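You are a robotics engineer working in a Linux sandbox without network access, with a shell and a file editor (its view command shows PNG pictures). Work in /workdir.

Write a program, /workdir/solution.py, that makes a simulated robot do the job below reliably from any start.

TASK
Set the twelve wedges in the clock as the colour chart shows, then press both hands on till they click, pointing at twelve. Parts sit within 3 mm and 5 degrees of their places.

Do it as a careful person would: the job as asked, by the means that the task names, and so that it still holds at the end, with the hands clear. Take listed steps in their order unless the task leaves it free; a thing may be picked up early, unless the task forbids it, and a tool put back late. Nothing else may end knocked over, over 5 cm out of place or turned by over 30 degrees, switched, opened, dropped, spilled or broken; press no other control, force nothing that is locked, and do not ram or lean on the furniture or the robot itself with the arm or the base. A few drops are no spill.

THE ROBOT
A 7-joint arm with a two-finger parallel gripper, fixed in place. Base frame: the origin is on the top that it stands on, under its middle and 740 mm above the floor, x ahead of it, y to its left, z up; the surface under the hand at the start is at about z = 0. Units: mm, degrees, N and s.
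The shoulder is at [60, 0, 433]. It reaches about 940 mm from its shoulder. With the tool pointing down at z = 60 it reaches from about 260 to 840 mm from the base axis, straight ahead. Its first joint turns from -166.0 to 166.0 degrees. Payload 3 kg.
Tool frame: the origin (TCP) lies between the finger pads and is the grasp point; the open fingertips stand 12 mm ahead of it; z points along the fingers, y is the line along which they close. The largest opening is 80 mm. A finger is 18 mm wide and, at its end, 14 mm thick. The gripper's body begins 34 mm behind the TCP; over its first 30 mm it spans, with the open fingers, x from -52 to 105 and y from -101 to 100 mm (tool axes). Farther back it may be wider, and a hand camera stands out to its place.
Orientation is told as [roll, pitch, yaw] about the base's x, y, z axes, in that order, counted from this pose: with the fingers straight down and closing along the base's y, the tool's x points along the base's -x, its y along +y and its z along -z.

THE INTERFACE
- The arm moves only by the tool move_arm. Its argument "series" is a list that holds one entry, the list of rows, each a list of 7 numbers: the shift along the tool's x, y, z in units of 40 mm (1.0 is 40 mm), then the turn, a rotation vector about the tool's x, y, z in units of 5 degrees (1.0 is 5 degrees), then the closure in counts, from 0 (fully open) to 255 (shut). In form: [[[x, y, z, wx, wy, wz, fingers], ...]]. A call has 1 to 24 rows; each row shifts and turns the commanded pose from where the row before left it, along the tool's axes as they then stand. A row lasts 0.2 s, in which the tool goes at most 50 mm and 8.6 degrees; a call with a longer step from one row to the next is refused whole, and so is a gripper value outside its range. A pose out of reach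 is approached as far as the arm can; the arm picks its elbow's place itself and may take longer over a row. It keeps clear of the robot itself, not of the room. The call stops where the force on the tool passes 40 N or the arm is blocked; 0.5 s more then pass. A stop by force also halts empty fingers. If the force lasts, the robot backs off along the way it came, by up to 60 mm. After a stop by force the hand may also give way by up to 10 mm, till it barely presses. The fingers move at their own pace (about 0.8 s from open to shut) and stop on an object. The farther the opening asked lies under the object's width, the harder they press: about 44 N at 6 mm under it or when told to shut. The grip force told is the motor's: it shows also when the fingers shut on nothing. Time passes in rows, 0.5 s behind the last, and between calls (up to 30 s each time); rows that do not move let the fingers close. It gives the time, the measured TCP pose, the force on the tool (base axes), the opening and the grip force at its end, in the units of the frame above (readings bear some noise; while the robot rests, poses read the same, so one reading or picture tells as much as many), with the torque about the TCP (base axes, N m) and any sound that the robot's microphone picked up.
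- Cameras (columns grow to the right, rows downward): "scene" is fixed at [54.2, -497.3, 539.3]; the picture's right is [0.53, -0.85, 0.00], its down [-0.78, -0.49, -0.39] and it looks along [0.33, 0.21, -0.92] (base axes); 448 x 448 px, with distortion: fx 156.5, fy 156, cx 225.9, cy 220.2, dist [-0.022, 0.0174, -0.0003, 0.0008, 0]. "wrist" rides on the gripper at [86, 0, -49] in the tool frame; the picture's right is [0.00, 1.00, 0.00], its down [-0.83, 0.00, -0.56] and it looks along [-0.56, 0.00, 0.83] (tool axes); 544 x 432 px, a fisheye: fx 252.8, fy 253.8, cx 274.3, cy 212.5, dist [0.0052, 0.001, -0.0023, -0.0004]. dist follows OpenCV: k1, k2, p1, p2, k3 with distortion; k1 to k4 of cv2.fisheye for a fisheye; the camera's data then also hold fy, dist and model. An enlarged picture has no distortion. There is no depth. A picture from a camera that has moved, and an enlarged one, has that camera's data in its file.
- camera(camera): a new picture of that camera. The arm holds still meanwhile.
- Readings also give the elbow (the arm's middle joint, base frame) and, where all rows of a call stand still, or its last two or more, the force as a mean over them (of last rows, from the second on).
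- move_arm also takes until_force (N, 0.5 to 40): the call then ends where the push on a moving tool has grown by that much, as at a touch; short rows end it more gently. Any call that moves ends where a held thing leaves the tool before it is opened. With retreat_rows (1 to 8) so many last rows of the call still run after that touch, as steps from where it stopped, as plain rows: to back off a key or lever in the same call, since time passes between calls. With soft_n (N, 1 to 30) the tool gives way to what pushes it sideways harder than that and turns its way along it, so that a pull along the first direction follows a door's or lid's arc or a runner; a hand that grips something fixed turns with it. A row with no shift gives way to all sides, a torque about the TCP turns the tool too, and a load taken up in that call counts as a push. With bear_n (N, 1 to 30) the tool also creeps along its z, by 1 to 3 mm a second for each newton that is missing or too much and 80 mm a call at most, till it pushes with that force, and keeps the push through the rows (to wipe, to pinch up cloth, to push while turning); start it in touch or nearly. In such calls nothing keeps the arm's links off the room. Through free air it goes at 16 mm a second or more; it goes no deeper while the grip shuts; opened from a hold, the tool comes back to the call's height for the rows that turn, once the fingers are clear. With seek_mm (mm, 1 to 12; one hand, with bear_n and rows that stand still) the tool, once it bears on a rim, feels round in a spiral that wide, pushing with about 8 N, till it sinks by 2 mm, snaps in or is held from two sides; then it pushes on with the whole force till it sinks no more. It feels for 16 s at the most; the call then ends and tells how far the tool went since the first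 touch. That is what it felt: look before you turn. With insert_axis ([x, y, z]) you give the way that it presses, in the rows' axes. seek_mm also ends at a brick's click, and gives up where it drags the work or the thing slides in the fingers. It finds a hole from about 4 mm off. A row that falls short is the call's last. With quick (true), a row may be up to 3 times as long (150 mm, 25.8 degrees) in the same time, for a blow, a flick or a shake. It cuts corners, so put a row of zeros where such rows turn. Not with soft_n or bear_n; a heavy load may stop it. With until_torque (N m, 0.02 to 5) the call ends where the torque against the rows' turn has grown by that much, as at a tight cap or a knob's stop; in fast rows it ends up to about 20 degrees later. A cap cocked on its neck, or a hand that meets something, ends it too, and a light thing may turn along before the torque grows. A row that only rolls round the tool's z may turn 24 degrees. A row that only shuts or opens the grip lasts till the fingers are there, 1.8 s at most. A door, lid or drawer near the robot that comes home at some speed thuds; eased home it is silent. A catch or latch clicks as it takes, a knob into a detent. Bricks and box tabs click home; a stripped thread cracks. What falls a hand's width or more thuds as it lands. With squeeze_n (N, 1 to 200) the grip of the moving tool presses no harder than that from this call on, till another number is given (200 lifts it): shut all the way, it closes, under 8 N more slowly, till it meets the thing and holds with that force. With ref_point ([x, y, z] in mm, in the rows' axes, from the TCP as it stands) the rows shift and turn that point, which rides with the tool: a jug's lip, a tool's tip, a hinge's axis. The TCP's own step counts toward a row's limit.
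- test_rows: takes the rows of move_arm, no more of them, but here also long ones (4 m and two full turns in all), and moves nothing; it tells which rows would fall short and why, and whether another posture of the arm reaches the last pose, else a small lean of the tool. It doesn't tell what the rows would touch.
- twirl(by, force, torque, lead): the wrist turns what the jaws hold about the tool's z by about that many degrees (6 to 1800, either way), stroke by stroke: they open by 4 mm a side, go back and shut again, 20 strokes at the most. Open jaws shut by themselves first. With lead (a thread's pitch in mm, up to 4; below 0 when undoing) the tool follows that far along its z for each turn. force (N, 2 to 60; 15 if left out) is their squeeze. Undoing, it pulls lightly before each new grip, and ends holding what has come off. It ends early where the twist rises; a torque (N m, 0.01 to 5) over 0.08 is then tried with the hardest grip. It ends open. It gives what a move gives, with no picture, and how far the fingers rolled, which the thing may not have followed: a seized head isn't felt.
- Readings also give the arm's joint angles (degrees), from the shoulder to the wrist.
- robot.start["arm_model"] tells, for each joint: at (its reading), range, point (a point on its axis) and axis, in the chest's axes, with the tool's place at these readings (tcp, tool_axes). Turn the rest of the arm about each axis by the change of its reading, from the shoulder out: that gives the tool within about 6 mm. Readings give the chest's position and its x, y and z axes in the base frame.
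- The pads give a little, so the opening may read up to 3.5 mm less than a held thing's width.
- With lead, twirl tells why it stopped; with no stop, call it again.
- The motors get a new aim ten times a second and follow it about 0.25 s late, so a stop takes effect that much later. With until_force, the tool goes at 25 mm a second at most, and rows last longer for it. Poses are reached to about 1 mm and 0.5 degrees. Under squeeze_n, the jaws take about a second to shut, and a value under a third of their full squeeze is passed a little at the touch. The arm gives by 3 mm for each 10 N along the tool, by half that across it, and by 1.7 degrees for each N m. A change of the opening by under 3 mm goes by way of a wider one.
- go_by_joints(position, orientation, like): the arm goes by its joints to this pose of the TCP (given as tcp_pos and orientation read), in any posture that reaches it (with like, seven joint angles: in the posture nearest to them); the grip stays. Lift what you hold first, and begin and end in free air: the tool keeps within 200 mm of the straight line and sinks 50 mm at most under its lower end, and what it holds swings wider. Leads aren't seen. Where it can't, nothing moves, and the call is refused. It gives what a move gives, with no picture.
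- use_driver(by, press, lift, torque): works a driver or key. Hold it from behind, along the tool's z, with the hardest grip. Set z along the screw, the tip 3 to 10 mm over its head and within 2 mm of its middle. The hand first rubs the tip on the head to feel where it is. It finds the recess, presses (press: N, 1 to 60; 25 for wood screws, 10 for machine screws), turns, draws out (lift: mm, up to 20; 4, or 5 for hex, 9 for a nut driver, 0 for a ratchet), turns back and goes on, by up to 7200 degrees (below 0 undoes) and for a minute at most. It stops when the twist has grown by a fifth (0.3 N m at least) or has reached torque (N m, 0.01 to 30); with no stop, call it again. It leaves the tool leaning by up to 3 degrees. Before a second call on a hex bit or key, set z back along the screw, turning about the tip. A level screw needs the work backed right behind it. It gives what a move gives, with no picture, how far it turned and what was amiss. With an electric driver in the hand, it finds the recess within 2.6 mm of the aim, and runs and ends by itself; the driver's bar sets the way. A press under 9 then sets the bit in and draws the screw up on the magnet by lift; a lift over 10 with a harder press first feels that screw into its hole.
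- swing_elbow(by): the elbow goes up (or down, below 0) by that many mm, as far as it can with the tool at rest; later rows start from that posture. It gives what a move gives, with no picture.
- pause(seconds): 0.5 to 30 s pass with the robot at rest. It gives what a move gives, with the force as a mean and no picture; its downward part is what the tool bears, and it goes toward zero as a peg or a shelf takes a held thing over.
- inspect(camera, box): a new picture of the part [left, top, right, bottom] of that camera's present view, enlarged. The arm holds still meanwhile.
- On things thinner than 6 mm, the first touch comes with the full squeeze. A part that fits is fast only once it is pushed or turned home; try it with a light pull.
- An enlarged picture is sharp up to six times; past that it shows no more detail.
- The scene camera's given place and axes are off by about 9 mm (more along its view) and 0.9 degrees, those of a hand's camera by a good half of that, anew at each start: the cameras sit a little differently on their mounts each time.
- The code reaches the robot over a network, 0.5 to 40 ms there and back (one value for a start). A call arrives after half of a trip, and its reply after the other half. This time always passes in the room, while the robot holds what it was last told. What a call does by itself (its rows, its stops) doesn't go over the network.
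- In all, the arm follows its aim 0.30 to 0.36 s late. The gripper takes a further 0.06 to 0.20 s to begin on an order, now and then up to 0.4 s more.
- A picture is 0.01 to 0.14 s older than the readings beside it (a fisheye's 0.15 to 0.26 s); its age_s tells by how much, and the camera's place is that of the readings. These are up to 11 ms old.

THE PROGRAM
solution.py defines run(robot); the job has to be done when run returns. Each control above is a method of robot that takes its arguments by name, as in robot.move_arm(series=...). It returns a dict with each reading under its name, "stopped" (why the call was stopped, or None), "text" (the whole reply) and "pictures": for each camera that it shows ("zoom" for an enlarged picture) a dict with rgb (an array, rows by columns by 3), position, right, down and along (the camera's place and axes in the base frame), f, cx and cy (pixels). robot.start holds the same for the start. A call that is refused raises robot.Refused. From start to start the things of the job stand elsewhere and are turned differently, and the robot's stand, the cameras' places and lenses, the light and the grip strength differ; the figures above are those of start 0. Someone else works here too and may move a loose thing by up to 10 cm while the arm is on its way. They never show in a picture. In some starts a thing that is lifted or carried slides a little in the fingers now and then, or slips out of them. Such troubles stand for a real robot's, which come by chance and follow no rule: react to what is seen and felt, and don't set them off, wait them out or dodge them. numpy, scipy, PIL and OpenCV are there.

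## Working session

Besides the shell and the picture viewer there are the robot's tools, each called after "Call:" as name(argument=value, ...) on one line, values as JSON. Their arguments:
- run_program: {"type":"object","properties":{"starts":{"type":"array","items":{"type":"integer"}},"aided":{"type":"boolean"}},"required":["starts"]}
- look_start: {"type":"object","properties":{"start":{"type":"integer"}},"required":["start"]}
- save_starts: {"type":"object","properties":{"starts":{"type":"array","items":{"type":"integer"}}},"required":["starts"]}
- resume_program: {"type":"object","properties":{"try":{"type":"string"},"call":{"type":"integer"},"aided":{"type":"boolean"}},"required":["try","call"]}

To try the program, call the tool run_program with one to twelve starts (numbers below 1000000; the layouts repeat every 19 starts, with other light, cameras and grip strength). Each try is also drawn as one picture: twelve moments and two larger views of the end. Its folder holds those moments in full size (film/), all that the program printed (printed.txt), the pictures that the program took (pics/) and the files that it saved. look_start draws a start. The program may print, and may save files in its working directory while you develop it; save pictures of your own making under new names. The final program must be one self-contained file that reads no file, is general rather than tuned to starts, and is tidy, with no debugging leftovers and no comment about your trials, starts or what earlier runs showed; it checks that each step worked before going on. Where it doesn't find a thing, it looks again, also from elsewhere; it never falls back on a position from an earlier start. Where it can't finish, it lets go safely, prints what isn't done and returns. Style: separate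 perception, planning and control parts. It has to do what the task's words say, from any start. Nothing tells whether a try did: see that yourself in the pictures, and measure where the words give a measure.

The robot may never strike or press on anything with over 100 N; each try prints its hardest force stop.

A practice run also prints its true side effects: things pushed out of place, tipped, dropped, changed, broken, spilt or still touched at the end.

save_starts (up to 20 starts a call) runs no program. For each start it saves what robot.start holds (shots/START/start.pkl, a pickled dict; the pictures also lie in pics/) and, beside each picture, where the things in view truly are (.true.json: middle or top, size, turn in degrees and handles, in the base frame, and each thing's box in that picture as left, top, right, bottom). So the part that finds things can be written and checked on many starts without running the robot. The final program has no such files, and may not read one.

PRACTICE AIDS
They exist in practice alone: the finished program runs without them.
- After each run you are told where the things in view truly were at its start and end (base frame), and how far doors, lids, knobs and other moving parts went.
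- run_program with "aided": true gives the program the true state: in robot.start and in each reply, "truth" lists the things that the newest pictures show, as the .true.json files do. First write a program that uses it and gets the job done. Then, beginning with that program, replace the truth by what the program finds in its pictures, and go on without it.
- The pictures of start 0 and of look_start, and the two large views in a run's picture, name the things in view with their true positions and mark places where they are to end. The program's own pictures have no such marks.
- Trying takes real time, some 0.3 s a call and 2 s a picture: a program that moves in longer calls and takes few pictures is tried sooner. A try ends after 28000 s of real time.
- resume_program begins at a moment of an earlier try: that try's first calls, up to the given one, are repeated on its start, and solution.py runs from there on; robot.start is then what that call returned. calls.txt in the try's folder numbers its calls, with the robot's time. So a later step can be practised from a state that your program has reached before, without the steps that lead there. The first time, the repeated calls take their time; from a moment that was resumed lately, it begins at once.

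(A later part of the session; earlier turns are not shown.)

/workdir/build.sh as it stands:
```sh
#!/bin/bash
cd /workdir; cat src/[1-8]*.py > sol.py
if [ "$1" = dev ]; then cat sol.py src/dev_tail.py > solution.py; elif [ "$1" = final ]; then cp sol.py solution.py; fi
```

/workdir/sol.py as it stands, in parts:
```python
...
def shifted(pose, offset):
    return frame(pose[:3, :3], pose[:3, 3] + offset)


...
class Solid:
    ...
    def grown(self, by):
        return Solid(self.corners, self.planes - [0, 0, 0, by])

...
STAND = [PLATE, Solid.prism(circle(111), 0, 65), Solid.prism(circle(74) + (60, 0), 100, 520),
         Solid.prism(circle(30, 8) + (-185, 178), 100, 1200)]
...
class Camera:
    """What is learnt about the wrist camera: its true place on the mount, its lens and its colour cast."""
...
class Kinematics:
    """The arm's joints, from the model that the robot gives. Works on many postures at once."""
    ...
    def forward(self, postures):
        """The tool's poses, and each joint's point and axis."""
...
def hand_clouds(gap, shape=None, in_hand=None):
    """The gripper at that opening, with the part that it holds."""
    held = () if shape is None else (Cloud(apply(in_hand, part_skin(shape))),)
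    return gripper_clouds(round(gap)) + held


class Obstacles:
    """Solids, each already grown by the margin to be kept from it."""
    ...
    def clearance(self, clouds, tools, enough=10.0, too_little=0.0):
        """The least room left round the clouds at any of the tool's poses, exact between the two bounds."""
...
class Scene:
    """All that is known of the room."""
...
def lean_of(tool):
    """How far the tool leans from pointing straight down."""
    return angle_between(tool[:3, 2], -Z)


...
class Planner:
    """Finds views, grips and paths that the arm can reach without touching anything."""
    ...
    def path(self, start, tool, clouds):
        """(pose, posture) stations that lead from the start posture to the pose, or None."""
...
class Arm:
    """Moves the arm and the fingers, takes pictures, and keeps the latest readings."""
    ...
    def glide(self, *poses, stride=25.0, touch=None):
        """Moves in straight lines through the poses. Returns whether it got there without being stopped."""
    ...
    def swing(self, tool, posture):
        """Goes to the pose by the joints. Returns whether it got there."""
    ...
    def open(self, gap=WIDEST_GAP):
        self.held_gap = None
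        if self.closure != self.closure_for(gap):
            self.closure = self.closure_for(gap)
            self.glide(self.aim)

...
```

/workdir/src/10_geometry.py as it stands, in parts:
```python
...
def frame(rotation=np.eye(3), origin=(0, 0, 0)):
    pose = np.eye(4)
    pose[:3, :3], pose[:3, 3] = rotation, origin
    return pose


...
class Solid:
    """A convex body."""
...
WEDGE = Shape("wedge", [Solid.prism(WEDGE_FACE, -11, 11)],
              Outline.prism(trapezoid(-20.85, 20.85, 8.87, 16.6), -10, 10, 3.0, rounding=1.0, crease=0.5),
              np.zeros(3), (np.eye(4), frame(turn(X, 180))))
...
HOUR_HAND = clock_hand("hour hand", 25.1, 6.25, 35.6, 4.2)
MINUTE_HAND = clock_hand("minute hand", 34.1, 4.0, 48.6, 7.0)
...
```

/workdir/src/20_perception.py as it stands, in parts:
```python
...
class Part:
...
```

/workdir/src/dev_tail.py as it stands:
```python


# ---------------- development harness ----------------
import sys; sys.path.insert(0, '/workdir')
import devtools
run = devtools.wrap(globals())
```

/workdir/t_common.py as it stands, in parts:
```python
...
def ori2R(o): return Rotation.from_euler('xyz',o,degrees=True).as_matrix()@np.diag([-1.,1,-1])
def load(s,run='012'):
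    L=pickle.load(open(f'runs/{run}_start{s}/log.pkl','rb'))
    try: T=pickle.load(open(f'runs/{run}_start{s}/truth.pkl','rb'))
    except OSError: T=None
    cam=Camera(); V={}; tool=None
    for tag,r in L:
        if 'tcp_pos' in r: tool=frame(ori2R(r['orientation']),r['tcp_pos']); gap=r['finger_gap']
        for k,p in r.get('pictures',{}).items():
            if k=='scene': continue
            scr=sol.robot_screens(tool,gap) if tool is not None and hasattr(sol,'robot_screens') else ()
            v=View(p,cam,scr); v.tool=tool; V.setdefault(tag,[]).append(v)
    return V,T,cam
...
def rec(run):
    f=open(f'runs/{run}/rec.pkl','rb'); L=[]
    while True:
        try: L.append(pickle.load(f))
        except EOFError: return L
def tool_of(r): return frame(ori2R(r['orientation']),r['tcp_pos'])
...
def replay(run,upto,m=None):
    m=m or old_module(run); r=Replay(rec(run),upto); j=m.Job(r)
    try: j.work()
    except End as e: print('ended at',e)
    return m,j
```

View /workdir/v/a.png

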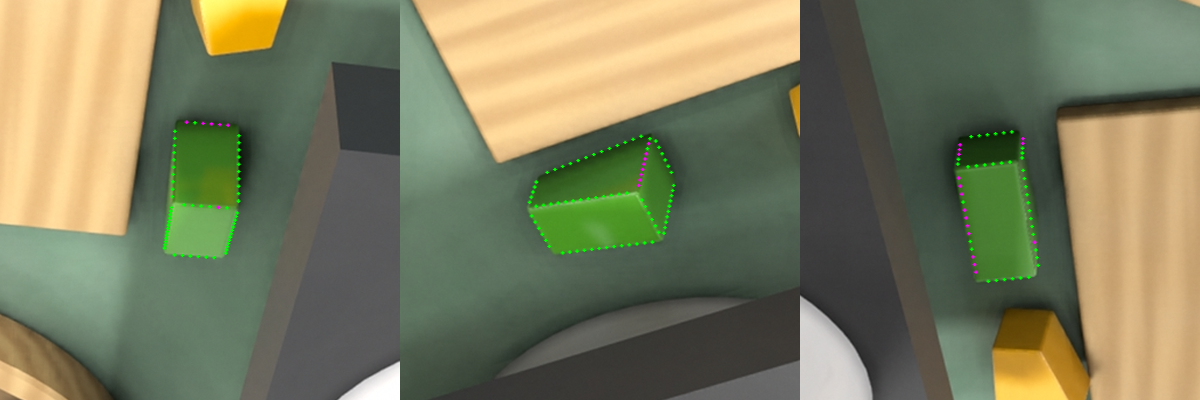

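```bash
cd /workdir && cat > t_a.py <<'E'
from t_common import *
import sys
run,n=sys.argv[1],int(sys.argv[2])
m,j=replay(run,n)
s=j.scene
def pk(p): return dict(shape=p.shape.name,pose=p.pose,score=p.score,colours=p.colours,hour=p.hour,on_dial=p.on_dial)
pickle.dump(dict(table=s.table,chart=s.chart,dial=s.dial,boards=[b.corners for b in s.boards],clutter=[b.corners for b in s.clutter],loose=[pk(p) for p in s.loose],fitted=[pk(p) for p in s.fitted],
  held=j.held and pk(j.held),in_hand=j.in_hand,posture=j.arm.posture,gap=j.arm.gap,start={k:v for k,v in rec(run)[0][2].items() if k!='pictures'},chart_colours=j.chart_colours),open(f'v/state_{run}_{n}.pkl','wb'))
E
mv t_a.py t_state.py
cat >> t_common.py <<'E'
def state(run,n):
    """scene saved by t_state.py -> (dict, scene, planner)"""
    d=pickle.load(open(f'v/state_{run}_{n}.pkl','rb')); shapes={s.name:s for s in (WEDGE,HOUR_HAND,MINUTE_HAND)}
    mk=lambda p:Part(**dict(p,shape=shapes[p['shape']]))
    s=Scene(d['table'],d['chart'],d['dial'],[Solid(c) for c in d['boards']],[Solid(c) for c in d['clutter']],[mk(p) for p in d['loose']],[mk(p) for p in d['fitted']])
    d['held']=d['held'] and mk(d['held'])
    return d,s,Planner(Kinematics(d['start']),s)
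E
(python t_state.py 018_start14 451 &  python t_state.py 018_start17 110; wait); python tv.py 018_start17 | cut -c1-200 | head -70;  cat runs/018_start17/printed.txt
```

```text
ended at 111
ended at 452
29 <tune_camera [5.48 -5.51 3.07 0.63 0.19 -0.14] [-1.8 2.8 1.4] dial [287.5 -420. -0.] -8.7
29 >examine [322.3 -707.] 139.97 0 <found wed.92 wed.92 wed.83 wed.92 min.87
38 >examine [135. -673.] 110 0 <found wed.90 wed.82
47 >examine [322.9 -141.] 149.02 0 <found wed.88 wed.75 wed.89 wed.87 wed.82 wed.92 hou.89
56 >examine [550.5 -130.] 155.12 0
56 >examine [484.5 -296.5] 127.65 0 <found 
65 >examine [441. -805.] 110 0 <found 
75 >examine [636. -58.] 110 0
75 >examine [429. -442.] 110 0 <found 
85 wedge 1 (w44 open64 lean30 at[226. -143. 34.])
88 <fit_resting Fit(0.74,41) d[-0.21 -0.24 0. -0. 0. -0.01] z19.0 OK
102 wedge 2 (w35 open55 lean22 at[323. -786. 31.])
113 <fit_held Fit(0.90,47) d[1.94 -0.03 -0.54 0.41 2.12 0.5]
116 <lower_into err[0.3 -0.49 6.82] rot[-0.23 -0.08 0.34] lean20
127 <feel_for_opening True OK
132 wedge 3 (w44 open64 lean8 at[307. -136. 32.])
146 <lower_into err[1.12 -0.26 5.7] rot[-0.1 -0.11 0.03] lean8
149 <feel_for_opening True OK
153 wedge 4 (w44 open64 lean15 at[268. 34. 24.])
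156 !REFUSED go_by_joints it found no way there; nothing moved
156 >back_off
159 !REFUSED go_by_joints it found no way there; nothing moved
159 >back_off
162 !REFUSED go_by_joints it found no way there; nothing moved
162 >back_off
164 <travel FAILED [261.6 46.5 76.7]
164 <pick_up False
164 wedge 4 (w44 open64 lean15 at[268. 34. 24.])
166 !REFUSED go_by_joints it found no way there; nothing moved
166 >back_off
167 ~test_rows ['would fall short: row 2, 3 (row 2: joint 4 at its end (1 is at the shoulder); short by 5.0 mm and 0.0 degrees; another posture of the arm reaches the last pose)'] None FNone
168 ~test_rows ['would fall short: row 2, 3 (row 2: joint 4 at its end (1 is at the shoulder); short by 6.0 mm and 0.0 degrees; another posture of the arm reaches the last pose)'] None FNone
169 ~test_rows ['would fall short: row 2, 3 (row 2: joint 4 at its end (1 is at the shoulder); short by 13.0 mm and 0.0 degrees; another posture of the arm reaches the last pose)'] None FNone
172 !REFUSED go_by_joints it found no way there; nothing moved
172 >back_off
175 !REFUSED go_by_joints it found no way there; nothing moved
175 >back_off
177 <travel FAILED [261.6 46.5 76.7]
177 <pick_up False
177 wedge 5 (w44 open64 lean8 at[328. -640. 32.])
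190 <lower_into err[-0.53 1.46 6.24] rot[0.44 0.05 -0.2] lean8
194 <feel_for_opening True OK
199 wedge 6 (w44 open64 lean7 at[356. -213. 32.]) OK
217 wedge 7 (w44 open64 lean0 at[137. -636. 22.])
231 <lower_into err[0. -0.11 4.77] rot[-0.1 0.09 -0.25] lean0
234 <feel_for_opening True OK
238 wedge 8 (w44 open64 lean8 at[253. -202. 32.])
242 <fit_resting Fit(0.08,54) d[-0.77 -0.15 0. -0. -0. -2.63] z19.0
242 <still_there NO
243 >examine [254.2 -200.3 19.] 190 <found wed.94
252 <pick_up False
252 wedge 8 (w44 open64 lean0 at[325. -174. 30.]) OK
269 wedge 9 (w44 open64 lean0 at[131. -714. 22.]) OK
288 wedge 10 (w44 open64 lean8 at[338. -707. 32.]) OK
307 wedge 11 (w44 open64 lean14 at[344. -11. 27.]) OK
325 wedge 12 (w44 open64 lean0 at[241. -701. 30.])
342 <fit_dial Fit(0.76,31) d[0.35 0.91 -0. -0.41] OK
342 wedge 4 (w44 open64 lean15 at[267. 34. 24.])
345 !REFUSED go_by_joints it found no way there; nothing moved
345 >back_off
348 !REFUSED go_by_joints it found no way there; nothing moved
348 >back_off
351 !REFUSED go_by_joints it found no way there; nothing moved
351 >back_off
353 <travel FAILED [261.1 46.6 76.7]
353 <pick_up False
353 wedge 4 (w44 open64 lean15 at[267. 34. 24.])
354 !REFUSED go_by_joints it found no way there; nothing moved
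354 >back_off
357 !REFUSED go_by_joints it found no way there; nothing moved
Not done: wedge 4, hour hand, minute hand not in place.
calls 404 sim 656 real 849 cpu 82
```

```bash
cd /workdir && cat > t_b.py <<'E'
from t_common import *
import glob
rows=[]
for f in sorted(glob.glob('runs/01[3-9]_start*/rec.pkl')):
    run=f.split('/')[1]; L=rec(run); last=None; K=Kinematics(L[0][2]); 
    for n,(name,k,r) in enumerate(L):
        if name=='go_by_joints':
            rows.append(dict(run=run,n=n,q0=np.array(last['joint angles']),p0=tool_of(last),like=np.array(k['like']),p1=frame(ori2R(k['orientation']),k['position']),ok=isinstance(r,dict),q1=np.array(r['joint angles']) if isinstance(r,dict) else None,gap=last['finger_gap'],dt=r['clock']-last['clock'] if isinstance(r,dict) else 0, text=r['text'] if isinstance(r,dict) else r[1]))
        if isinstance(r,dict) and 'joint angles' in r: last=r
pickle.dump((rows,L[0][2]['arm_model'],L[0][2]['chest position']),open('v/swings.pkl','wb'))
print(len(rows),sum(not r['ok'] for r in rows)); print(K.limits.T)
seen=set()
for r in rows:
    key=(r['run'],tuple(r['p1'][:3,3].round(-1)),tuple(r['p0'][:3,3].round(-2)))
    if not r['ok'] and key not in seen:
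        seen.add(key); print(r['run'][2:],r['n'],r['p0'][:3,3].round(),r['q0'].round(),'->',r['p1'][:3,3].round(),r['like'].round(),round(lean_of(r['p1'])))
dev=np.array([r['q1']-r['like'] for r in rows if r['ok']]); print(np.percentile(np.abs(dev),[50,90,99,100],axis=0))
E
python t_b.py
```

```text
829 38
[[-164.  -99. -164.    6. -164.  -33. -209.]
 [ 164.   99.  164.  174.  164.  179.  119.]]
8_start14 309 [ 320. -104.   96.] [ -18.   23.    7.  154.  118.    4. -171.] -> [300. 272.  83.] [ 72.  32. -31. 151. -65. -11. 115.] 8
8_start17 156 [ 269. -512.  121.] [-65.  33.  -2. 126.  24.  19.  99.] -> [262.  47.  77.] [  10.   24.   -1.  162. -128.   17.   21.] 15
8_start17 159 [ 268. -512.  192.] [-61.  23.  -7. 128.  21.  26. 103.] -> [262.  47.  77.] [  10.   24.   -1.  162. -128.   17.   21.] 15
8_start17 162 [ 268. -514.  262.] [-59.  14. -10. 129.  16.  34. 107.] -> [262.  47. 117.] [   7.   12.   -2.  169. -115.   15.    4.] 15
8_start17 166 [320.  60. 137.] [  4.   9.   1. 166. -92.  14. -21.] -> [262.  47.  77.] [  10.   24.   -1.  162. -128.   17.   21.] 15
8_start17 172 [368.  71. 188.] [  6.  -2.   4. 168. -55.  17. -54.] -> [262.  47.  77.] [  10.   24.   -1.  162. -128.   17.   21.] 15
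8_start17 175 [367.  71. 258.] [ 15. -21.   0. 171. -30.  30. -75.] -> [262.  47.  77.] [  10.   24.   -1.  162. -128.   17.   21.] 15
8_start17 345 [ 380. -432.  121.] [-51.  32.  -2. 127.   3.  21.  44.] -> [261.  47.  77.] [  10.   24.   -1.  162. -128.   17.   21.] 15
8_start17 348 [ 379. -432.  192.] [-50.  22.  -3. 130.   2.  29.  44.] -> [261.  47.  77.] [  10.   24.   -1.  162. -128.   17.   21.] 15
8_start17 351 [ 379. -431.  261.] [-49.  13.  -4. 130.   2.  38.  44.] -> [261.  47.  77.] [  10.   24.   -1.  162. -128.   17.   21.] 15
8_start17 357 [ 376. -430.  402.] [-48.  -0.  -6. 124.   0.  57.  46.] -> [261.  47. 117.] [   8.   12.   -2.  169. -115.   15.    4.] 15
8_start17 360 [ 335. -374.  402.] [-48. -12.  -6. 137.  -1.  56.  47.] -> [261.  47.  77.] [  10.   24.   -1.  162. -128.   17.   21.] 15
8_start17 363 [ 293. -316.  402.] [-48. -25.  -5. 149.  -3.  56.  48.] -> [261.  47.  77.] [  10.   24.   -1.  162. -128.   17.   21.] 15
8_start17 369 [ 209. -202.  401.] [-64. -59.  10. 169.   9.  70.  37.] -> [261.  47.  77.] [  10.   24.   -1.  162. -128.   17.   21.] 15
8_start4 539 [  60. -350.  480.] [-87. -29.  -2. 138.  -1.  83.   1.] -> [169. -41. 506.] [-23. -79.  -1. 159.   2. 111.  14.] 11
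8_start4 554 [395. 244. 219.] [  32.    2.    4.  154.   -1.   24. -115.] -> [-71. 325. 480.] [112. -29.  -0. 139.  -0.  83.  -0.] 12
8_start4 557 [395. 242. 288.] [  32.   -9.    4.  153.    0.   36. -116.] -> [-71. 325. 480.] [112. -29.  -0. 139.  -0.  83.  -0.] 12
8_start4 560 [396. 242. 358.] [  35.  -17.    1.  149.    0.   48. -116.] -> [-71. 325. 480.] [112. -29.  -0. 139.  -0.  83.  -0.] 12
8_start4 654 [191. 324. 480.] [ 66. -29.   2. 139.   1.  83.  -1.] -> [-71. 325. 480.] [112. -29.  -0. 139.  -0.  83.  -0.] 12
8_start4 660 [139. 193. 477.] [ 66. -58.   1. 156.   1.  94.  -1.] -> [-71. 325. 480.] [112. -29.  -0. 139.  -0.  83.  -0.] 12
8_start4 772 [  60. -350.  480.] [-87. -29.  -2. 138.  -1.  83.   1.] -> [169. -41. 506.] [-23. -79.  -1. 159.   2. 111.  14.] 11
8_start9 182 [ 272. -191.  150.] [-49.  14.  20. 156. 130.  -6.  49.] -> [258. -59.  84.] [ -25.   24.   -2.  160. -133.    9.   28.] 8
8_start9 185 [ 272. -191.  220.] [-117.   12.   84.  153.  147.  -21.   25.] -> [316. -77. 144.] [-26.   7.  -4. 169. -77.   7. -32.] 8
8_start9 195 [ 271. -191.  290.] [-158.   16.  123.  150.  157.  -33.   14.] -> [ 256. -337.  216.] [-114.    1.   54.  157.   16.   26.   61.] 8
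[[  1.19   0.07   1.2    0.09   0.59   0.14   0.43]
 [  3.79   0.16   4.1    0.2    2.1    0.38   1.56]
 [ 11.77   0.29  12.28   0.52   9.25   1.03   7.39]
 [ 34.55   2.17  34.5    2.66 116.21   1.38  99.7 ]]
```

```bash
cd /workdir && cat > t_c.py <<'E'
from t_common import *
rows,model,chest=pickle.load(open('v/swings.pkl','rb'))
print(set(r['text'] for r in rows if not r['ok']))
for r in rows:
    if r['ok'] and (np.abs(r['q1']-r['like']).max()>10 or abs(r['like'][4])>75):
        print(r['run'][2:],r['n'],r['q0'].round(),'->',r['p1'][:3,3].round(),r['like'].round(),'got',r['q1'].round(),round(lean_of(r['p1'])),round(r['dt'],1))
print(model)
E
python t_c.py
```

```text
{'it found no way there; nothing moved'}
3_start0 74 [  24.   -5.   -0.  167.   21.   27. -148.] -> [261. 217. 231.] [ 47.  -0.  -0. 151.  -0.  63.  -0.] got [ 31.  -0.  17. 152.   0.  63.   0.] 34 4.5
3_start0 82 [-20. -15.  -1. 150.   0.  45.  15.] -> [ 118. -411.  109.] [-86.  24.   4. 143. 110.  21.  23.] got [-83.  24.   1. 143. 109.  22.  24.] 29 3.4
3_start0 83 [-83.  24.   1. 143. 109.  22.  24.] -> [ 118. -411.   69.] [-87.  32.   4. 139. 116.  22.  14.] got [-84.  32.   1. 139. 116.  24.  16.] 29 1.0
3_start0 90 [-83.  30.   3. 138. 114.  22.  21.] -> [ 228. -152.   82.] [-34.  22.  -1. 163. -98.  30.  11.] got [-33.  22.  -2. 163. -98.  29.  11.] 30 6.1
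3_start0 116 [-74.  29.  -3. 140.  -5.  42.  -2.] -> [ 229. -152.   82.] [-34.  22.  -1. 163. -98.  30.  10.] got [-34.  22.  -1. 163. -97.  30.  10.] 30 3.3
3_start3 49 [  1.  -0.  -3. 148.   0.  32. -66.] -> [ 228. -361.  220.] [-65.   1.   0. 157.   0.  23. -86.] got [-31.   0. -34. 157.   1.  23. -87.] 0 2.6
3_start3 67 [ -47.   -7.   -7.  170.   25.   24. -138.] -> [493. -87. 255.] [ -8.   0.  -4. 149.   2.  29. -86.] got [-27.   0.  15. 149.   2.  29. -85.] 2 4.5
3_start3 83 [-33.  11.   3. 141.  -1.  28. -34.] -> [ 544. -200.  231.] [-20.  13.  -2. 137. -77.  25. -60.] got [-18.  13.  -4. 137. -77.  25. -60.] 34 3.7
3_start3 146 [ 22.  20.  -2. 132.  10.  42.  16.] -> [313. 100.  84.] [ 25.  23.   3. 159.  83.  14.  -5.] got [ 24.  23.   4. 159.  82.  13.  -4.] 15 2.6
3_start7 132 [ 34.  11.  -2. 142.   0.  28.  84.] -> [517. 179.  81.] [ 24.  35.  -4. 130. -78.  18. -43.] got [ 25.  35.  -5. 130. -78.  18. -44.] 23 8.2
3_start7 157 [-58.  24.  -4. 148. -29.  29. -13.] -> [285.  60.  84.] [ 16.  21.  -2. 163. -78.  21.  10.] got [ 15.  21.  -2. 163. -77.  21.  10.] 22 3.4
3_start9 26 [ -25.    4.   -2.  166.   43.   18. -144.] -> [273. -79. 162.] [   6.    3.  -13.  168.  139.    3. -146.] got [  -3.    3.   -4.  167.  140.    3. -148.] 12 3.8
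3_start9 47 [ -83.   -5.   -6.  166.   20.   28. -147.] -> [ -43. -366.  220.] [-106.   -2.    0.  160.    0.   22.  -87.] got [-94.  -2. -12. 160.  -2.  22. -86.] 0 7.4
3_start9 68 [-32.  -5.   0. 155.   0.  30. -79.] -> [ 188. -377.  220.] [-71.   0.   0. 157.   0.  23. -86.] got [-50.   0. -21. 157.   0.  23. -87.] 0 2.0
3_start9 252 [-85.  31.  -2. 147.  -7.  -5.  14.] -> [ 209. -304.  123.] [-69.  18.   3. 167.  -5. -12.  -9.] got [-65.  18.  -4. 166. -16. -12.  -0.] 7 2.0
8_start0 69 [  23.   -5.    0.  167.   21.   27. -148.] -> [261. 217. 231.] [ 47.  -0.  -0. 151.  -0.  63.  -0.] got [ 30.  -0.  18. 151.  -0.  63.   0.] 34 4.5
8_start0 94 [-46.   5.   3. 151.  -1.  25. -85.] -> [ 115. -410.   73.] [-87.  31.   4. 140. 115.  24.  15.] got [-84.  31.   1. 140. 114.  25.  16.] 30 7.1
8_start0 101 [-83.  29.   3. 139. 113.  22.  21.] -> [ 230. -151.   86.] [-33.  21.  -1. 164. -96.  30.  10.] got [-32.  21.  -2. 164. -96.  29.  10.] 30 6.4
8_start0 147 [-46.  29.  -1. 149.  -1.   2. -70.] -> [316.  94.  85.] [ 17.  23.  -3. 159. -84.  14.   4.] got [ 16.  23.  -2. 158. -84.  14.   4.] 15 3.3
8_start0 206 [  2.  21.   7. 159.  55.   5.   7.] -> [ 207. -204.   84.] [-55.  25.  14. 160.  88.   0. -33.] got [-54.  25.  13. 160.  87.   0. -33.] 7 2.8
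8_start0 218 [-60.   9.   8. 166.  20.  10.  24.] -> [257.  81.  85.] [ 28.  22.   2. 164. 103.  14. -21.] got [ 28.  22.   2. 164. 104.  14. -22.] 15 3.3
8_start0 224 [ 29.  18.   5. 166. 103.  14. -17.] -> [ 259. -129.   83.] [-30.  23.   1. 160. 135.  16.  -8.] got [-28.  22.  -0. 160. 134.  17.  -6.] 15 3.1
8_start0 261 [ 33.  22.  -5. 169.  -9. -12. -62.] -> [ 355. -138.   82.] [ -25.   26.   -0.  163.   -0.   -9. -169.] got [ -24.   26.   -4.  162.  -11.   -9. -159.] 0 4.0
8_start0 292 [ -30.   27.   -1.  156.   -7.   -2. -136.] -> [ 265. -354.  118.] [-56.  23.   3. 145.  88.  10.  75.] got [-54.  23.   1. 145.  87.  10.  76.] 16 6.0
8_start0 299 [-84.  39.   1. 119.  58.  36.  48.] -> [ 282. -376.  126.] [-55.  24.   2. 142.  88.   9.  91.] got [-53.  24.   1. 142.  88.   9.  91.] 17 2.2
8_start14 27 [  24.    3.    2.  167.   44.   17. -145.] -> [246. 117. 163.] [  57.    2.  -12.  168.  142.    3. -149.] got [  49.    2.   -4.  168.  143.    3. -151.] 12 3.9
8_start14 66 [ -12.   -5.    1.  166.   -3.   31. -186.] -> [ 160. -320.  198.] [ -72.   -1.   -0.  160.   -7.   32. -192.] got [ -42.   -1.  -30.  160.   -8.   32. -192.] 12 6.7
8_start14 186 [ 64.  -3.   5. 161.   0.  22. -87.] -> [148. 372.  76.] [ 74.  29.   3. 144.  76.  22.  19.] got [ 71.  29.   5. 144.  75.  21.  19.] 23 11.6
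8_start14 267 [ 55.  20.   1. 150. -57.   7. -81.] -> [244. 104.  84.] [  23.   24.   -2.  159. -143.    9.   19.] got [  20.   24.    0.  160. -141.   10.   16.] 7 3.1
8_start14 303 [  57.   27.   -4.  163.   -4.  -11. -148.] -> [ 315. -110.   86.] [ -20.   25.    7.  153.  123.    4. -178.] got [ -21.   25.    7.  153.  122.    4. -178.] 8 4.5
8_start14 312 [ -26.    1.   16.  171.   66.    6. -116.] -> [300. 272.  83.] [ 72.  32. -31. 151. -65. -11. 115.] got [ 60.  30.   4. 154.  52. -12.  15.] 8 6.7
8_start14 374 [-68.   9.  -7. 168. -54.  31.  -7.] -> [383. 213.  86.] [ 27.  28.   2. 144.  77.  30.  17.] got [ 26.  28.   3. 144.  77.  29.  18.] 30 4.0
8_start17 135 [-52.  22.  -0. 142.  13.  28.  16.] -> [ 307. -143.   86.] [-27.  24.   8. 158.  81.   4.  -8.] got [-26.  24.   8. 158.  81.   4.  -8.] 8 2.5
8_start17 165 [-57.   7. -12. 127.  12.  43. 111.] -> [320.  60. 137.] [  7.   9.  -2. 166. -92.  14. -20.] got [  4.   9.   1. 166. -92.  14. -21.] 15 5.3
8_start17 202 [-60.  20.   3. 152.   9.  11. -43.] -> [ 349. -216.   86.] [ -42.   28.   15.  148.   84.   -1. -136.] got [ -42.   28.   15.  148.   84.   -1. -136.] 7 3.1
8_start17 240 [-66.  29.  -0. 152.   1.  -0.  61.] -> [ 250. -208.   86.] [-43.  24.   7. 157.  88.   4.  -8.] got [-42.  24.   6. 157.  89.   5.  -8.] 8 3.3
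8_start17 253 [ -64.   -6.   -7.  169.   25.   25. -138.] -> [ 325. -174.   85.] [-33.  25.  -0. 164.  -0.  -9.  82.] got [-36.  25.   7. 164.  17.  -9.  68.] 0 10.2
8_start17 309 [-51.  31.   0. 137.  -5.  19.  -8.] -> [343.   2.  80.] [  -3.   25.   -3.  155. -102.   12.   43.] got [  -4.   25.   -2.  155. -101.   13.   43.] 14 3.4
8_start2 80 [  4.  -2.   6. 160.   0.  22.  87.] -> [ 309. -183.   81.] [ -30.   24.   -2.  155. -122.   29.   -1.] got [ -30.   24.   -2.  155. -123.   29.    0.] 30 10.6
8_start2 98 [-25.  21.   2. 166.  46.  25. -10.] -> [276.  49. 125.] [ 16.  10.   3. 170. 102.  16.  26.] got [ 16.   9.   3. 170. 102.  16.  26.] 17 2.9
8_start2 99 [ 16.   9.   3. 170. 102.  16.  26.] -> [314. 166.  85.] [  33.   25.    0.  166.    0.  -11. -172.] got [  37.   25.   -8.  166.  -17.  -11. -158.] 0 5.5
8_start2 186 [ 60.  15.  -8. 160. -74.   5. -41.] -> [208. 280.  86.] [ 62.  26. -10. 151. -98.   2. -17.] got [ 59.  26.  -8. 151. -98.   4. -17.] 7 1.4
8_start2 192 [ 61.  24. -11. 153. -92.   2. -24.] -> [271.  65.  83.] [ 25.  24.   4. 159. 121.   7. -33.] got [ 26.  24.   3. 159. 121.   7. -32.] 7 6.4
8_start2 411 [  3.  27.   2. 160.   1.  -6.  64.] -> [ 170. -294.   81.] [-67.  26.   4. 152. 104.  12. -46.] got [-68.  26.   5. 152. 105.  12. -47.] 15 3.8
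8_start2 590 [ -23.   -5.   -4.  167.   20.   27. -147.] -> [360. -15. 231.] [ -3.   0.  -0. 151.  -0.  63.  -0.] got [-14.   1.  11. 150.  -0.  63.   0.] 34 4.6
8_start2 608 [ -24.   -5.   -3.  166.   21.   27. -148.] -> [360. -16. 231.] [ -3.   1.  -0. 151.  -0.  63.  -0.] got [-15.   0.  12. 151.  -0.  63.   0.] 34 4.7
8_start4 67 [ -0.  -7.   4. 153. -33.  32. -60.] -> [559.  53. 231.] [  9.  11.  -2. 141. -80.  25. -57.] got [  8.  11.  -1. 141. -80.  25. -57.] 34 2.0
8_start4 77 [ -8.  28.   4. 144.  45.  49.  10.] -> [221. 206.  83.] [ 32.  26.   1. 158.  88.  44.  -6.] got [ 30.  26.   3. 158.  87.  44.  -6.] 45 2.1
8_start4 208 [ 67.  18.   2. 136. -22.  37. -36.] -> [248. 188.  84.] [  42.   23.   -2.  157. -121.   14.    2.] got [  39.   23.    0.  157. -120.   15.    0.] 15 3.2
8_start4 284 [  64.   28.   -1.  154.   -8.   -1. -149.] -> [332. -18.  86.] [ -0.  24.   9. 159.  81.   3. -17.] got [  1.  24.   8. 159.  81.   4. -17.] 7 4.3
8_start4 630 [  33.    2.    3.  154.   -0.   24. -116.] -> [ 344. -277.  220.] [ -44.    0.   -0.  157.    0.   23. -116.] got [ -10.    0.  -34.  157.    0.   23. -117.] 0 16.4
8_start9 26 [ -23.    4.   -4.  166.   43.   18. -144.] -> [273. -79. 163.] [   6.    3.  -12.  168.  139.    3. -146.] got [   0.    3.   -8.  168.  140.    3. -148.] 12 3.8
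8_start9 159 [ 21.  36.   0. 126. -24.  19. -78.] -> [409.  47. 130.] [  -0.   17.    3.  165.  -12.   -9. -191.] got [   3.   18.   -3.  164.  -25.   -9. -180.] 7 4.1
8_start9 160 [   3.   18.   -3.  164.  -25.   -9. -180.] -> [ 262. -111.   84.] [-27.  25.  12. 160. 102.   1. -47.] got [-24.  25.   9. 160. 102.   2. -47.] 7 4.9
8_start9 175 [-41.  12.   7. 169.  72.   7.  -2.] -> [ 192. -247.   86.] [-57.  24.   7. 157.  93.   5.  -7.] got [-56.  24.   6. 157.  94.   5.  -7.] 7 1.4
8_start9 181 [-58.  22.   9. 159.  89.   4.  -1.] -> [ 272. -191.  150.] [-49.  13.  20. 156. 128.  -6.  51.] got [-49.  14.  20. 156. 130.  -6.  49.] 8 2.8
{'at': [-68.12, -25.05, 0.08, 158.99, 0.05, 46.06, -68.07], 'range': [[-164.0, 164.0], [-99.0, 99.0], [-164.0, 164.0], [6.0, 174.0], [-164.0, 164.0], [-33.0, 179.0], [-209.0, 119.0]], 'point': [[60.0, 0.0, 0.0], [60.0, 0.0, 0.0], [10.1, 124.2, 286.3], [38.1, 54.9, 321.2], [162.8, -254.7, 114.2], [162.8, -254.7, 114.2], [195.6, -336.4, 7.2]], 'axis': [[0.0, 0.0, 1.0], [0.9279, 0.3727, 0.0], [-0.1578, 0.3929, 0.9059], [0.9275, 0.3739, -0.0006], [0.2688, -0.668, -0.6939], [0.9277, 0.3733, 0.0], [0.0, 0.0001, -1.0]], 'slides': [False, False, False, False, False, False, False], 'tcp': [195.6, -336.4, -92.8], 'tool_axes': [[-1.0, 0.0002, 0.0], [0.0002, 1.0, 0.0001], [0.0, 0.0001, -1.0]]}
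```

```bash
cd /workdir && cat > t_c.py <<'E'
from t_common import *
rows,model,chest=pickle.load(open('v/swings.pkl','rb'))
K=Kinematics({'arm_model':model,'chest position':chest})
Q=np.array([r['like'] if not r['ok'] else r['q1'] for r in rows]); ok=np.array([r['ok'] for r in rows])
T,P,A=K.forward(Q)
for sgn in (1,-1):
    b=P[:,5]+sgn*70*A[:,5]; d=np.linalg.norm((b-K.shoulder)[:,:2],axis=1)
    print(sgn); seen=set()
    for i in np.argsort(d):
        key=tuple(Q[i].round(-1))
        if key in seen: continue
        seen.add(key); print('  ',ok[i],round(d[i]),b[i].round(),Q[i].round(),rows[i]['run'],rows[i]['n'])
        if len(seen)>13: break
E
python t_c.py
```

```text
1
   False 92 [147.  32. 728.] [-23. -79.  -1. 159.   2. 111.  14.] 018_start4 697
   True 145 [192.  61. 720.] [ -4. -66.   0. 156.  -3. 113.  17.] 018_start4 17
   True 147 [202.  37. 317.] [  9.  21.  -2. 168. -73.  18.  22.] 018_start2 487
   True 152 [211.  18. 669.] [-20. -66.  -0. 163.  -4. 106. -36.] 018_start17 17
   True 158 [181. 102. 729.] [ 13. -63.   0. 154.   5. 111. -11.] 018_start0 17
   True 160 [220.  15. 715.] [-19. -62.  -0. 154.  -6. 110.   8.] 018_start14 17
   False 162 [221. -14. 341.] [   8.   12.   -2.  169. -115.   15.    4.] 018_start17 357
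   False 164 [210. -66. 354.] [-26.   7.  -4. 169. -77.   7. -32.] 018_start9 185
   True 172 [ 197. -104.  314.] [-32.  21.  -2. 164. -96.  29.  10.] 018_start0 101
   True 176 [236.  14. 352.] [  4.   9.   1. 166. -92.  14. -21.] 018_start17 165
   True 180 [231.  57. 313.] [ 15.  21.  -2. 163. -77.  21.  10.] 013_start7 157
   True 183 [ 145. -162.  349.] [-68.   9.  -7. 168. -54.  31.  -7.] 018_start14 373
   True 184 [243.  18. 668.] [-16. -57.  -0. 160.  -4. 100.  13.] 013_start3 17
   False 193 [253. -13. 304.] [  10.   24.   -1.  162. -128.   17.   21.] 018_start17 366
-1
   False 102 [ 93. -97. 721.] [-23. -79.  -1. 159.   2. 111.  14.] 018_start4 772
   True 145 [182. -79. 726.] [ -4. -66.   0. 156.  -3. 113.  17.] 018_start4 17
   True 154 [ 164. -114.  677.] [-20. -66.  -0. 163.  -4. 106. -36.] 018_start17 17
   True 155 [200.  65. 348.] [ 16.   9.   3. 170. 102.  16.  26.] 018_start2 98
   True 156 [213. -33. 717.] [ 13. -63.   0. 155.   5. 111. -12.] 013_start0 18
   True 157 [ 176. -105.  342.] [-41.  12.   7. 169.  72.   7.  -2.] 018_start9 174
   True 163 [ 174. -116.  728.] [-19. -62.  -0. 154.  -6. 110.   8.] 018_start14 17
   True 165 [222. -30. 312.] [ -4.  21.   7. 168.  52.   7. -20.] 018_start0 113
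   True 174 [201. 102. 312.] [ 28.  22.   2. 164. 104.  14. -22.] 018_start0 218
   True 181 [ 201. -112.  314.] [-24.  20.   1. 166.  45.  24.  -9.] 018_start2 87
   True 185 [195. 127. 313.] [ 47.  21.   5. 163.  63.  19.  -7.] 018_start14 194
   True 187 [ 206. -117.  676.] [-16. -57.  -0. 160.  -4. 100.  13.] 013_start3 17
   True 188 [ 206. -118.  304.] [-54.  25.  13. 160.  87.   0. -33.] 018_start0 206
   True 192 [250. -27. 303.] [-24.  25.   9. 160. 102.   2. -47.] 018_start9 160
```

```bash
cd /workdir && cat > solution.py <<'E'
import sys; sys.path.insert(0,'/workdir')
from sol import *
import pickle
def run(robot):
    np.set_printoptions(suppress=True,linewidth=200)
    arm=Arm(robot,Camera()); K=Kinematics(robot.start); log=[]
    stand=Obstacles([s.grown(3) for s in STAND])
    def go(q,tag=''):
        T=K.forward(np.array([q],float))[0][0]; q0=arm.posture
        ok=arm.swing(T,np.array(q,float)); log.append((tag,q0,np.array(q,float),ok,arm.posture,T)); return ok
    arm.glide(shifted(arm.tool,50*Z))
    y=robot.start['tcp_pos'][1]; mode=int(y<0)
    go([0,0,0,150,0,30,0])
    for j2,j6 in ((22,17),(10,15)) if mode else ((22,-10),(16,30)):
      for j4 in (156,162,168):
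        for sgn in (1,-1):
          go([0,j2-8,0,j4-6,0,j6,0],'hub')
          for j5 in range(0,161,20):
            q=np.array([0,j2,0,j4,sgn*j5,j6,0.]); T=K.forward(q[None])[0][0]
            # keep the hand's long side along the plate's edge
            best=max(range(-90,91,30),key=lambda j7:stand.clearance(hand_clouds(80),K.forward(np.array([[*q[:6],j7]]))[0],30)-abs(j7)*0.01)
            q[6]=best; T=K.forward(q[None])[0][0]
            if stand.clearance(hand_clouds(80),[T],30)<3 or T[2,3]<60: continue
            go(q,'t')
    pickle.dump(log,open('log.pkl','wb'))
    for tag,q0,q,ok,q1,T in log:
        if not ok or np.abs(q1-q).max()>15: print(tag,ok,q.round(),q1.round(),T[:3,3].round())
    print(len(log))
E
./build.sh
```

```text
(no output)
```

Call:
run_program(starts=[17,4], aided=true)

```text
start 17: the program ran to its end; ended at 197 s after 122 calls; force stops 0; side effects: none; picture: runs/019_start17/film.png
truly, at the start (base frame, mm): clock dial middle [297.0, -422.0, 25.0], turned -99.0 degrees; yellow wedge middle [241.0, -701.0, 19.0], turned -91.0 degrees; orange wedge middle [254.0, -201.0, 19.0], turned -117.0 degrees; red wedge middle [325.0, -798.0, 19.0], turned 11.0 degrees; pink wedge middle [307.0, -134.0, 19.0], turned -93.0 degrees; purple wedge middle [270.0, 31.0, 11.0], turned -64.0 degrees; blue wedge middle [328.0, -643.0, 19.0], turned -98.0 degrees; teal wedge middle [357.0, -213.0, 19.0], turned -156.0 degrees; green wedge middle [137.0, -636.0, 11.0], turned 71.0 degrees; brown wedge middle [227.0, -135.0, 19.0], turned -97.0 degrees; black wedge middle [336.0, -708.0, 19.0], turned 2.0 degrees; grey wedge middle [345.0, -14.0, 16.0], turned -128.0 degrees; white wedge middle [131.0, -714.0, 11.0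], turned 65.0 degrees; hour hand middle [411.0, -106.0, 14.0], turned -7.0 degrees; minute hand middle [422.0, -714.0, 15.0], turned -111.0 degrees
truly, at the end (base frame, mm): clock dial middle [297.0, -422.0, 25.0], turned -99.0 degrees; yellow wedge middle [241.0, -701.0, 19.0], turned -91.0 degrees; orange wedge middle [254.0, -201.0, 19.0], turned -117.0 degrees; red wedge middle [325.0, -798.0, 19.0], turned 11.0 degrees; pink wedge middle [307.0, -134.0, 19.0], turned -93.0 degrees; purple wedge middle [270.0, 31.0, 11.0], turned -64.0 degrees; blue wedge middle [328.0, -643.0, 19.0], turned -98.0 degrees; teal wedge middle [357.0, -213.0, 19.0], turned -156.0 degrees; green wedge middle [137.0, -636.0, 11.0], turned 71.0 degrees; brown wedge middle [227.0, -135.0, 19.0], turned -97.0 degrees; black wedge middle [336.0, -708.0, 19.0], turned 2.0 degrees; grey wedge middle [345.0, -14.0, 16.0], turned -128.0 degrees; white wedge middle [131.0, -714.0, 11.0], turned 65.0 degrees; hour hand middle [411.0, -106.0, 14.0], turned -7.0 degrees; minute hand middle [422.0, -714.0, 15.0], turned -111.0 degrees; wedge board middle [312.0, -134.0, 4.0], turned -89.0 degrees
t False [  0.  22.   0. 168. 140.  17.  30.] [ -1.  22.   1. 168. 120.  17.  59.] [213. -15.  85.]
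t False [  0.  22.   0. 168. 160.  17.   0.] [ -1.  22.   1. 168. 120.  17.  59.] [209.  -8.  86.]
t False [   0.   22.    0.  168. -140.   17.  -30.] [   0.   22.   -0.  168. -120.   17.  -60.] [213.  15.  85.]
t False [   0.   22.    0.  168. -160.   17.    0.] [   0.   22.   -0.  168. -120.   17.  -60.] [209.   8.  86.]
121

start 4: the program ran to its end; ended at 217 s after 118 calls; force stops 0; side effects: none; picture: runs/019_start4/film.png
truly, at the start (base frame, mm): clock dial middle [292.0, 276.0, 25.0], turned -80.0 degrees; yellow wedge middle [243.0, 3.0, 19.0], turned -85.0 degrees; orange wedge middle [230.0, 508.0, 19.0], turned -86.0 degrees; red wedge middle [353.0, -84.0, 19.0], turned 8.0 degrees; pink wedge middle [346.0, 578.0, 19.0], turned 171.0 degrees; purple wedge middle [246.0, 674.0, 19.0], turned 87.0 degrees; blue wedge middle [376.0, 65.0, 19.0], turned 123.0 degrees; teal wedge middle [323.0, 481.0, 19.0], turned -18.0 degrees; green wedge middle [196.0, 65.0, 17.0], turned -62.0 degrees; brown wedge middle [231.0, 576.0, 19.0], turned -98.0 degrees; black wedge middle [327.0, -11.0, 19.0], turned -56.0 degrees; grey wedge middle [415.0, 621.0, 19.0], turned -20.0 degrees; white wedge middle [344.0, -156.0, 11.0], turned 105.0 degrees; hour hand middle [444.0, 540.0, 13.0], turned 90.0 degrees; minute hand middle [589.0, 7.0, 7.0], turned 151.0 degrees; colour chart middle [590.0, 503.0, 133.0], turned -88.0 degrees
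truly, at the end (base frame, mm): clock dial middle [292.0, 276.0, 25.0], turned -80.0 degrees; yellow wedge middle [243.0, 3.0, 19.0], turned -85.0 degrees; red wedge middle [353.0, -84.0, 19.0], turned 8.0 degrees; pink wedge middle [346.0, 578.0, 19.0], turned 171.0 degrees; purple wedge middle [246.0, 674.0, 19.0], turned 87.0 degrees; blue wedge middle [376.0, 65.0, 19.0], turned 123.0 degrees; teal wedge middle [323.0, 481.0, 19.0], turned -18.0 degrees; green wedge middle [196.0, 65.0, 17.0], turned -62.0 degrees; black wedge middle [327.0, -11.0, 19.0], turned -56.0 degrees; grey wedge middle [415.0, 621.0, 19.0], turned -20.0 degrees; white wedge middle [344.0, -156.0, 11.0], turned 105.0 degrees; minute hand middle [589.0, 7.0, 7.0], turned 151.0 degrees; wedge board middle [328.0, 4.0, 4.0], turned -89.0 degrees; scarf middle [257.0, -321.0, 25.0], its own corners [[241.0, -339.0, 6.0], [223.0, -438.0, 36.0], [202.0, -384.0, 53.0], [360.0, -204.0, 1.0]], 25% lying open
t True [  0.  22.   0. 156.  40. -10.   0.] [  3.  21.  -7. 158.  17. -10.  20.] [451. -79. 129.]
hub True [  0.  14.   0. 150.   0. -10.   0.] [ -2.  14.   6. 149.  18. -10. -15.] [571.   0. 226.]
t True [  0.  22.   0. 156.   0. -10.   0.] [ -3.  22.   7. 156.  17. -10. -15.] [480.   0. 130.]
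t True [  0.  22.   0. 156. -20. -10.   0.] [ -4.  22.  11. 157.   8. -10. -23.] [472.  42. 130.]
hub True [  0.  14.   0. 156.   0. -10.   0.] [  4.  14. -10. 155. -26. -10.  21.] [518.   0. 192.]
t True [  0.  22.   0. 162.   0. -10.   0.] [  5.  22. -10. 161. -26. -10.  21.] [419.   0. 110.]
t True [  0.  22.   0. 162.  20. -10.   0.] [  7.  22. -15. 162. -16. -10.  29.] [412. -42. 110.]
t True [  0.  22.   0. 162.  40. -10.   0.] [ 12.  23. -30. 162. -39. -10.  64.] [391. -79. 112.]
t True [  0.  22.   0. 162.  60. -10.   0.] [ 17.  24. -42. 162. -61. -10.  99.] [ 358. -106.  114.]
t True [  0.  22.   0. 162.  80. -10.   0.] [ 20.  25. -50. 165. -67. -10. 120.] [ 318. -121.  117.]
t False [  0.  22.   0. 162. 160. -10.   0.] [  0.  22.  -2. 161. 144. -10.  25.] [182. -42. 126.]
hub True [  0.  14.   0. 156.   0. -10.   0.] [ -5.  14.  10. 155.  23. -10. -20.] [518.   0. 192.]
t True [  0.  22.   0. 162.   0. -10.   0.] [ -4.  22.  10. 161.  23. -10. -19.] [419.   0. 110.]
t True [  0.  22.   0. 162. -20. -10.   0.] [ -6.  22.  14. 162.  14. -10. -27.] [412.  42. 110.]
t True [  0.  22.   0. 162. -40. -10.   0.] [-13.  24.  31. 162.  42. -10. -67.] [391.  79. 112.]
t True [  0.  22.   0. 162. -60. -10.   0.] [ -18.   26.   44.  162.   63.  -11. -100.] [358. 106. 114.]
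t True [  0.  22.   0. 162. -80. -10.   0.] [ -19.   25.   50.  162.   80.  -10. -132.] [318. 121. 117.]
t False [   0.   22.    0.  162. -160.  -10.    0.] [   2.   21.   -5.  164. -130.  -10.  -42.] [182.  42. 126.]
hub True [  0.  14.   0. 162.   0. -10.   0.] [  6.  14. -10. 162. -18. -10.  15.] [461.   0. 163.]
t True [  0.  22.   0. 168.   0. -10.   0.] [  4.  22.  -9. 168. -19. -10.  14.] [357.   0.  96.]
t True [  0.  22.   0. 168.  20. -10.   0.] [  6.  22. -13. 168.  -9. -10.  23.] [350. -42.  97.]
t True [  0.  22.   0. 168. -20. -10.   0.] [ -5.  22.  12. 168.   6. -10. -20.] [350.  42.  97.]
117
```

```bash
cd /workdir && cat > t_c.py <<'E'
from t_common import *
rows,model,chest=pickle.load(open('v/swings.pkl','rb'))
for s in (17,4):
    for tag,q0,q,ok,q1,T in pickle.load(open(f'runs/019_start{s}/log.pkl','rb')): rows.append(dict(run='019',n=0,ok=ok,like=q,q1=q1,p1=T,gap=80))
K=Kinematics({'arm_model':model,'chest position':chest})
out=[]; seen=set()
for r in rows:
    key=(r['ok'],tuple(r['like'].round(-1)))
    if key in seen or np.linalg.norm(r['p1'][:2,3]-(60,0))>330: continue
    seen.add(key)
    c=[Obstacles([s]).clearance(hand_clouds(r['gap']),[r['p1']],150,-50) for s in STAND]
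    out.append((r['ok'],np.round(c),r['p1'][:3,3].round(),r['like'].round(),r['gap'],r['run'],r['n']))
for k in (2,0):
    print(k)
    for o in sorted(out,key=lambda o:o[1][k])[:16]: print(*o)
print('refused')
for o in out:
    if not o[0]: print(*o)
E
python t_c.py
```

```text
2
False [ 20.  56.   9. 150.] [209.  -8.  86.] [  0.  22.   0. 168. 160.  17.   0.] 80 019 0
False [ 20.  56.   9. 150.] [209.   8.  86.] [   0.   22.    0.  168. -160.   17.    0.] 80 019 0
True [150. 150.  15. 150.] [184. -61. 449.] [-20. -66.  -0. 163.  -4. 106. -36.] 80.1 018_start17 17
False [ 16.  51.  15. 150.] [182. -42. 126.] [  0.  22.   0. 162. 160. -10.   0.] 80 019 0
False [ 16.  51.  15. 150.] [182.  42. 126.] [   0.   22.    0.  162. -160.  -10.    0.] 80 019 0
True [150. 150.  16. 150.] [223. -62. 448.] [-16. -57.  -0. 160.  -3. 100.  13.] 80.1 013_start3 17
False [ 21.  56.  21. 150.] [213. -15.  85.] [  0.  22.   0. 168. 140.  17.  30.] 80 019 0
False [ 21.  56.  21. 150.] [213.  15.  85.] [   0.   22.    0.  168. -140.   17.  -30.] 80 019 0
True [ 24.  61.  23. 150.] [244. 104.  84.] [  23.   24.   -2.  159. -143.    9.   19.] 42.9 018_start14 267
True [ 44.  85.  23. 150.] [215.  15. 110.] [  8.  15.  -0. 169.  -9.  34.   2.] 63.7 018_start14 404
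False [ 13.  50.  23. 150.] [262.  47.  77.] [  10.   24.   -1.  162. -128.   17.   21.] 63.4 018_start17 156
False [ 43.  78.  23. 150.] [262.  47. 117.] [   7.   12.   -2.  169. -115.   15.    4.] 63.4 018_start17 162
False [150. 150.  25. 150.] [169. -41. 506.] [-23. -79.  -1. 159.   2. 111.  14.] 26.1 018_start4 539
False [ 14.  51.  28. 150.] [258. -59.  84.] [ -25.   24.   -2.  160. -133.    9.   28.] 43.0 018_start9 182
True [ 54. 116.  29. 150.] [246. 117. 163.] [  57.    2.  -12.  168.  142.    3. -149.] 79.7 018_start14 27
True [ 59.  93.  29. 150.] [292.   9. 101.] [  0.  16.   0. 168. 160.  30.   0.] 80 019 0
0
True [  9.  88.  77. 150.] [221. 206.  83.] [ 32.  26.   1. 158.  88.  44.  -6.] 43.2 018_start4 77
True [ 10.  60.  48. 150.] [ 228. -152.   82.] [-34.  22.  -1. 163. -98.  30.  11.] 42.9 013_start0 90
True [ 11.  93.  92. 150.] [ 118. -238.   73.] [-70.  25.  -2. 159. -61.  28.   6.] 63.3 018_start14 367
False [ 13.  50.  23. 150.] [262.  47.  77.] [  10.   24.   -1.  162. -128.   17.   21.] 63.4 018_start17 156
True [ 13.  64.  52. 150.] [239.  38.  85.] [  9.  21.  -2. 168. -74.  18.  22.] 43.5 018_start2 487
True [ 13. 121. 127. 150.] [191. 259.  81.] [ 63.  26.  -0. 168.  -0. -14. -37.] 43.2 018_start4 230
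True [ 14.  86.  57. 150.] [239. -68.  86.] [-24.  21.   1. 166.  46.  25.  -9.] 43.2 018_start2 87
False [ 14.  51.  28. 150.] [258. -59.  84.] [ -25.   24.   -2.  160. -133.    9.   28.] 43.0 018_start9 182
False [ 16.  51.  15. 150.] [182. -42. 126.] [  0.  22.   0. 162. 160. -10.   0.] 80 019 0
False [ 16.  51.  15. 150.] [182.  42. 126.] [   0.   22.    0.  162. -160.  -10.    0.] 80 019 0
True [ 17.  97.  81. 150.] [ 262. -111.   84.] [-27.  25.  12. 160. 102.   1. -47.] 43.2 018_start9 160
True [ 19. 150. 147. 150.] [210. 247.  81.] [ 63.  25.  -1. 152. -25.  32.  -3.] 63.8 018_start2 226
False [ 20.  56.   9. 150.] [209.  -8.  86.] [  0.  22.   0. 168. 160.  17.   0.] 80 019 0
False [ 20.  56.   9. 150.] [209.   8.  86.] [   0.   22.    0.  168. -160.   17.    0.] 80 019 0
False [ 21.  56.  21. 150.] [213. -15.  85.] [  0.  22.   0. 168. 140.  17.  30.] 80 019 0
False [ 21.  56.  21. 150.] [213.  15.  85.] [   0.   22.    0.  168. -140.   17.  -30.] 80 019 0
refused
False [ 13.  50.  23. 150.] [262.  47.  77.] [  10.   24.   -1.  162. -128.   17.   21.] 63.4 018_start17 156
False [ 43.  78.  23. 150.] [262.  47. 117.] [   7.   12.   -2.  169. -115.   15.    4.] 63.4 018_start17 162
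False [150. 150.  25. 150.] [169. -41. 506.] [-23. -79.  -1. 159.   2. 111.  14.] 26.1 018_start4 539
False [ 14.  51.  28. 150.] [258. -59.  84.] [ -25.   24.   -2.  160. -133.    9.   28.] 43.0 018_start9 182
False [ 74. 110.  87. 150.] [316. -77. 144.] [-26.   7.  -4. 169. -77.   7. -32.] 43.0 018_start9 185
False [ 21.  56.  21. 150.] [213. -15.  85.] [  0.  22.   0. 168. 140.  17.  30.] 80 019 0
False [ 20.  56.   9. 150.] [209.  -8.  86.] [  0.  22.   0. 168. 160.  17.   0.] 80 019 0
False [ 21.  56.  21. 150.] [213.  15.  85.] [   0.   22.    0.  168. -140.   17.  -30.] 80 019 0
False [ 20.  56.   9. 150.] [209.   8.  86.] [   0.   22.    0.  168. -160.   17.    0.] 80 019 0
False [ 16.  51.  15. 150.] [182. -42. 126.] [  0.  22.   0. 162. 160. -10.   0.] 80 019 0
False [ 16.  51.  15. 150.] [182.  42. 126.] [   0.   22.    0.  162. -160.  -10.    0.] 80 019 0
```

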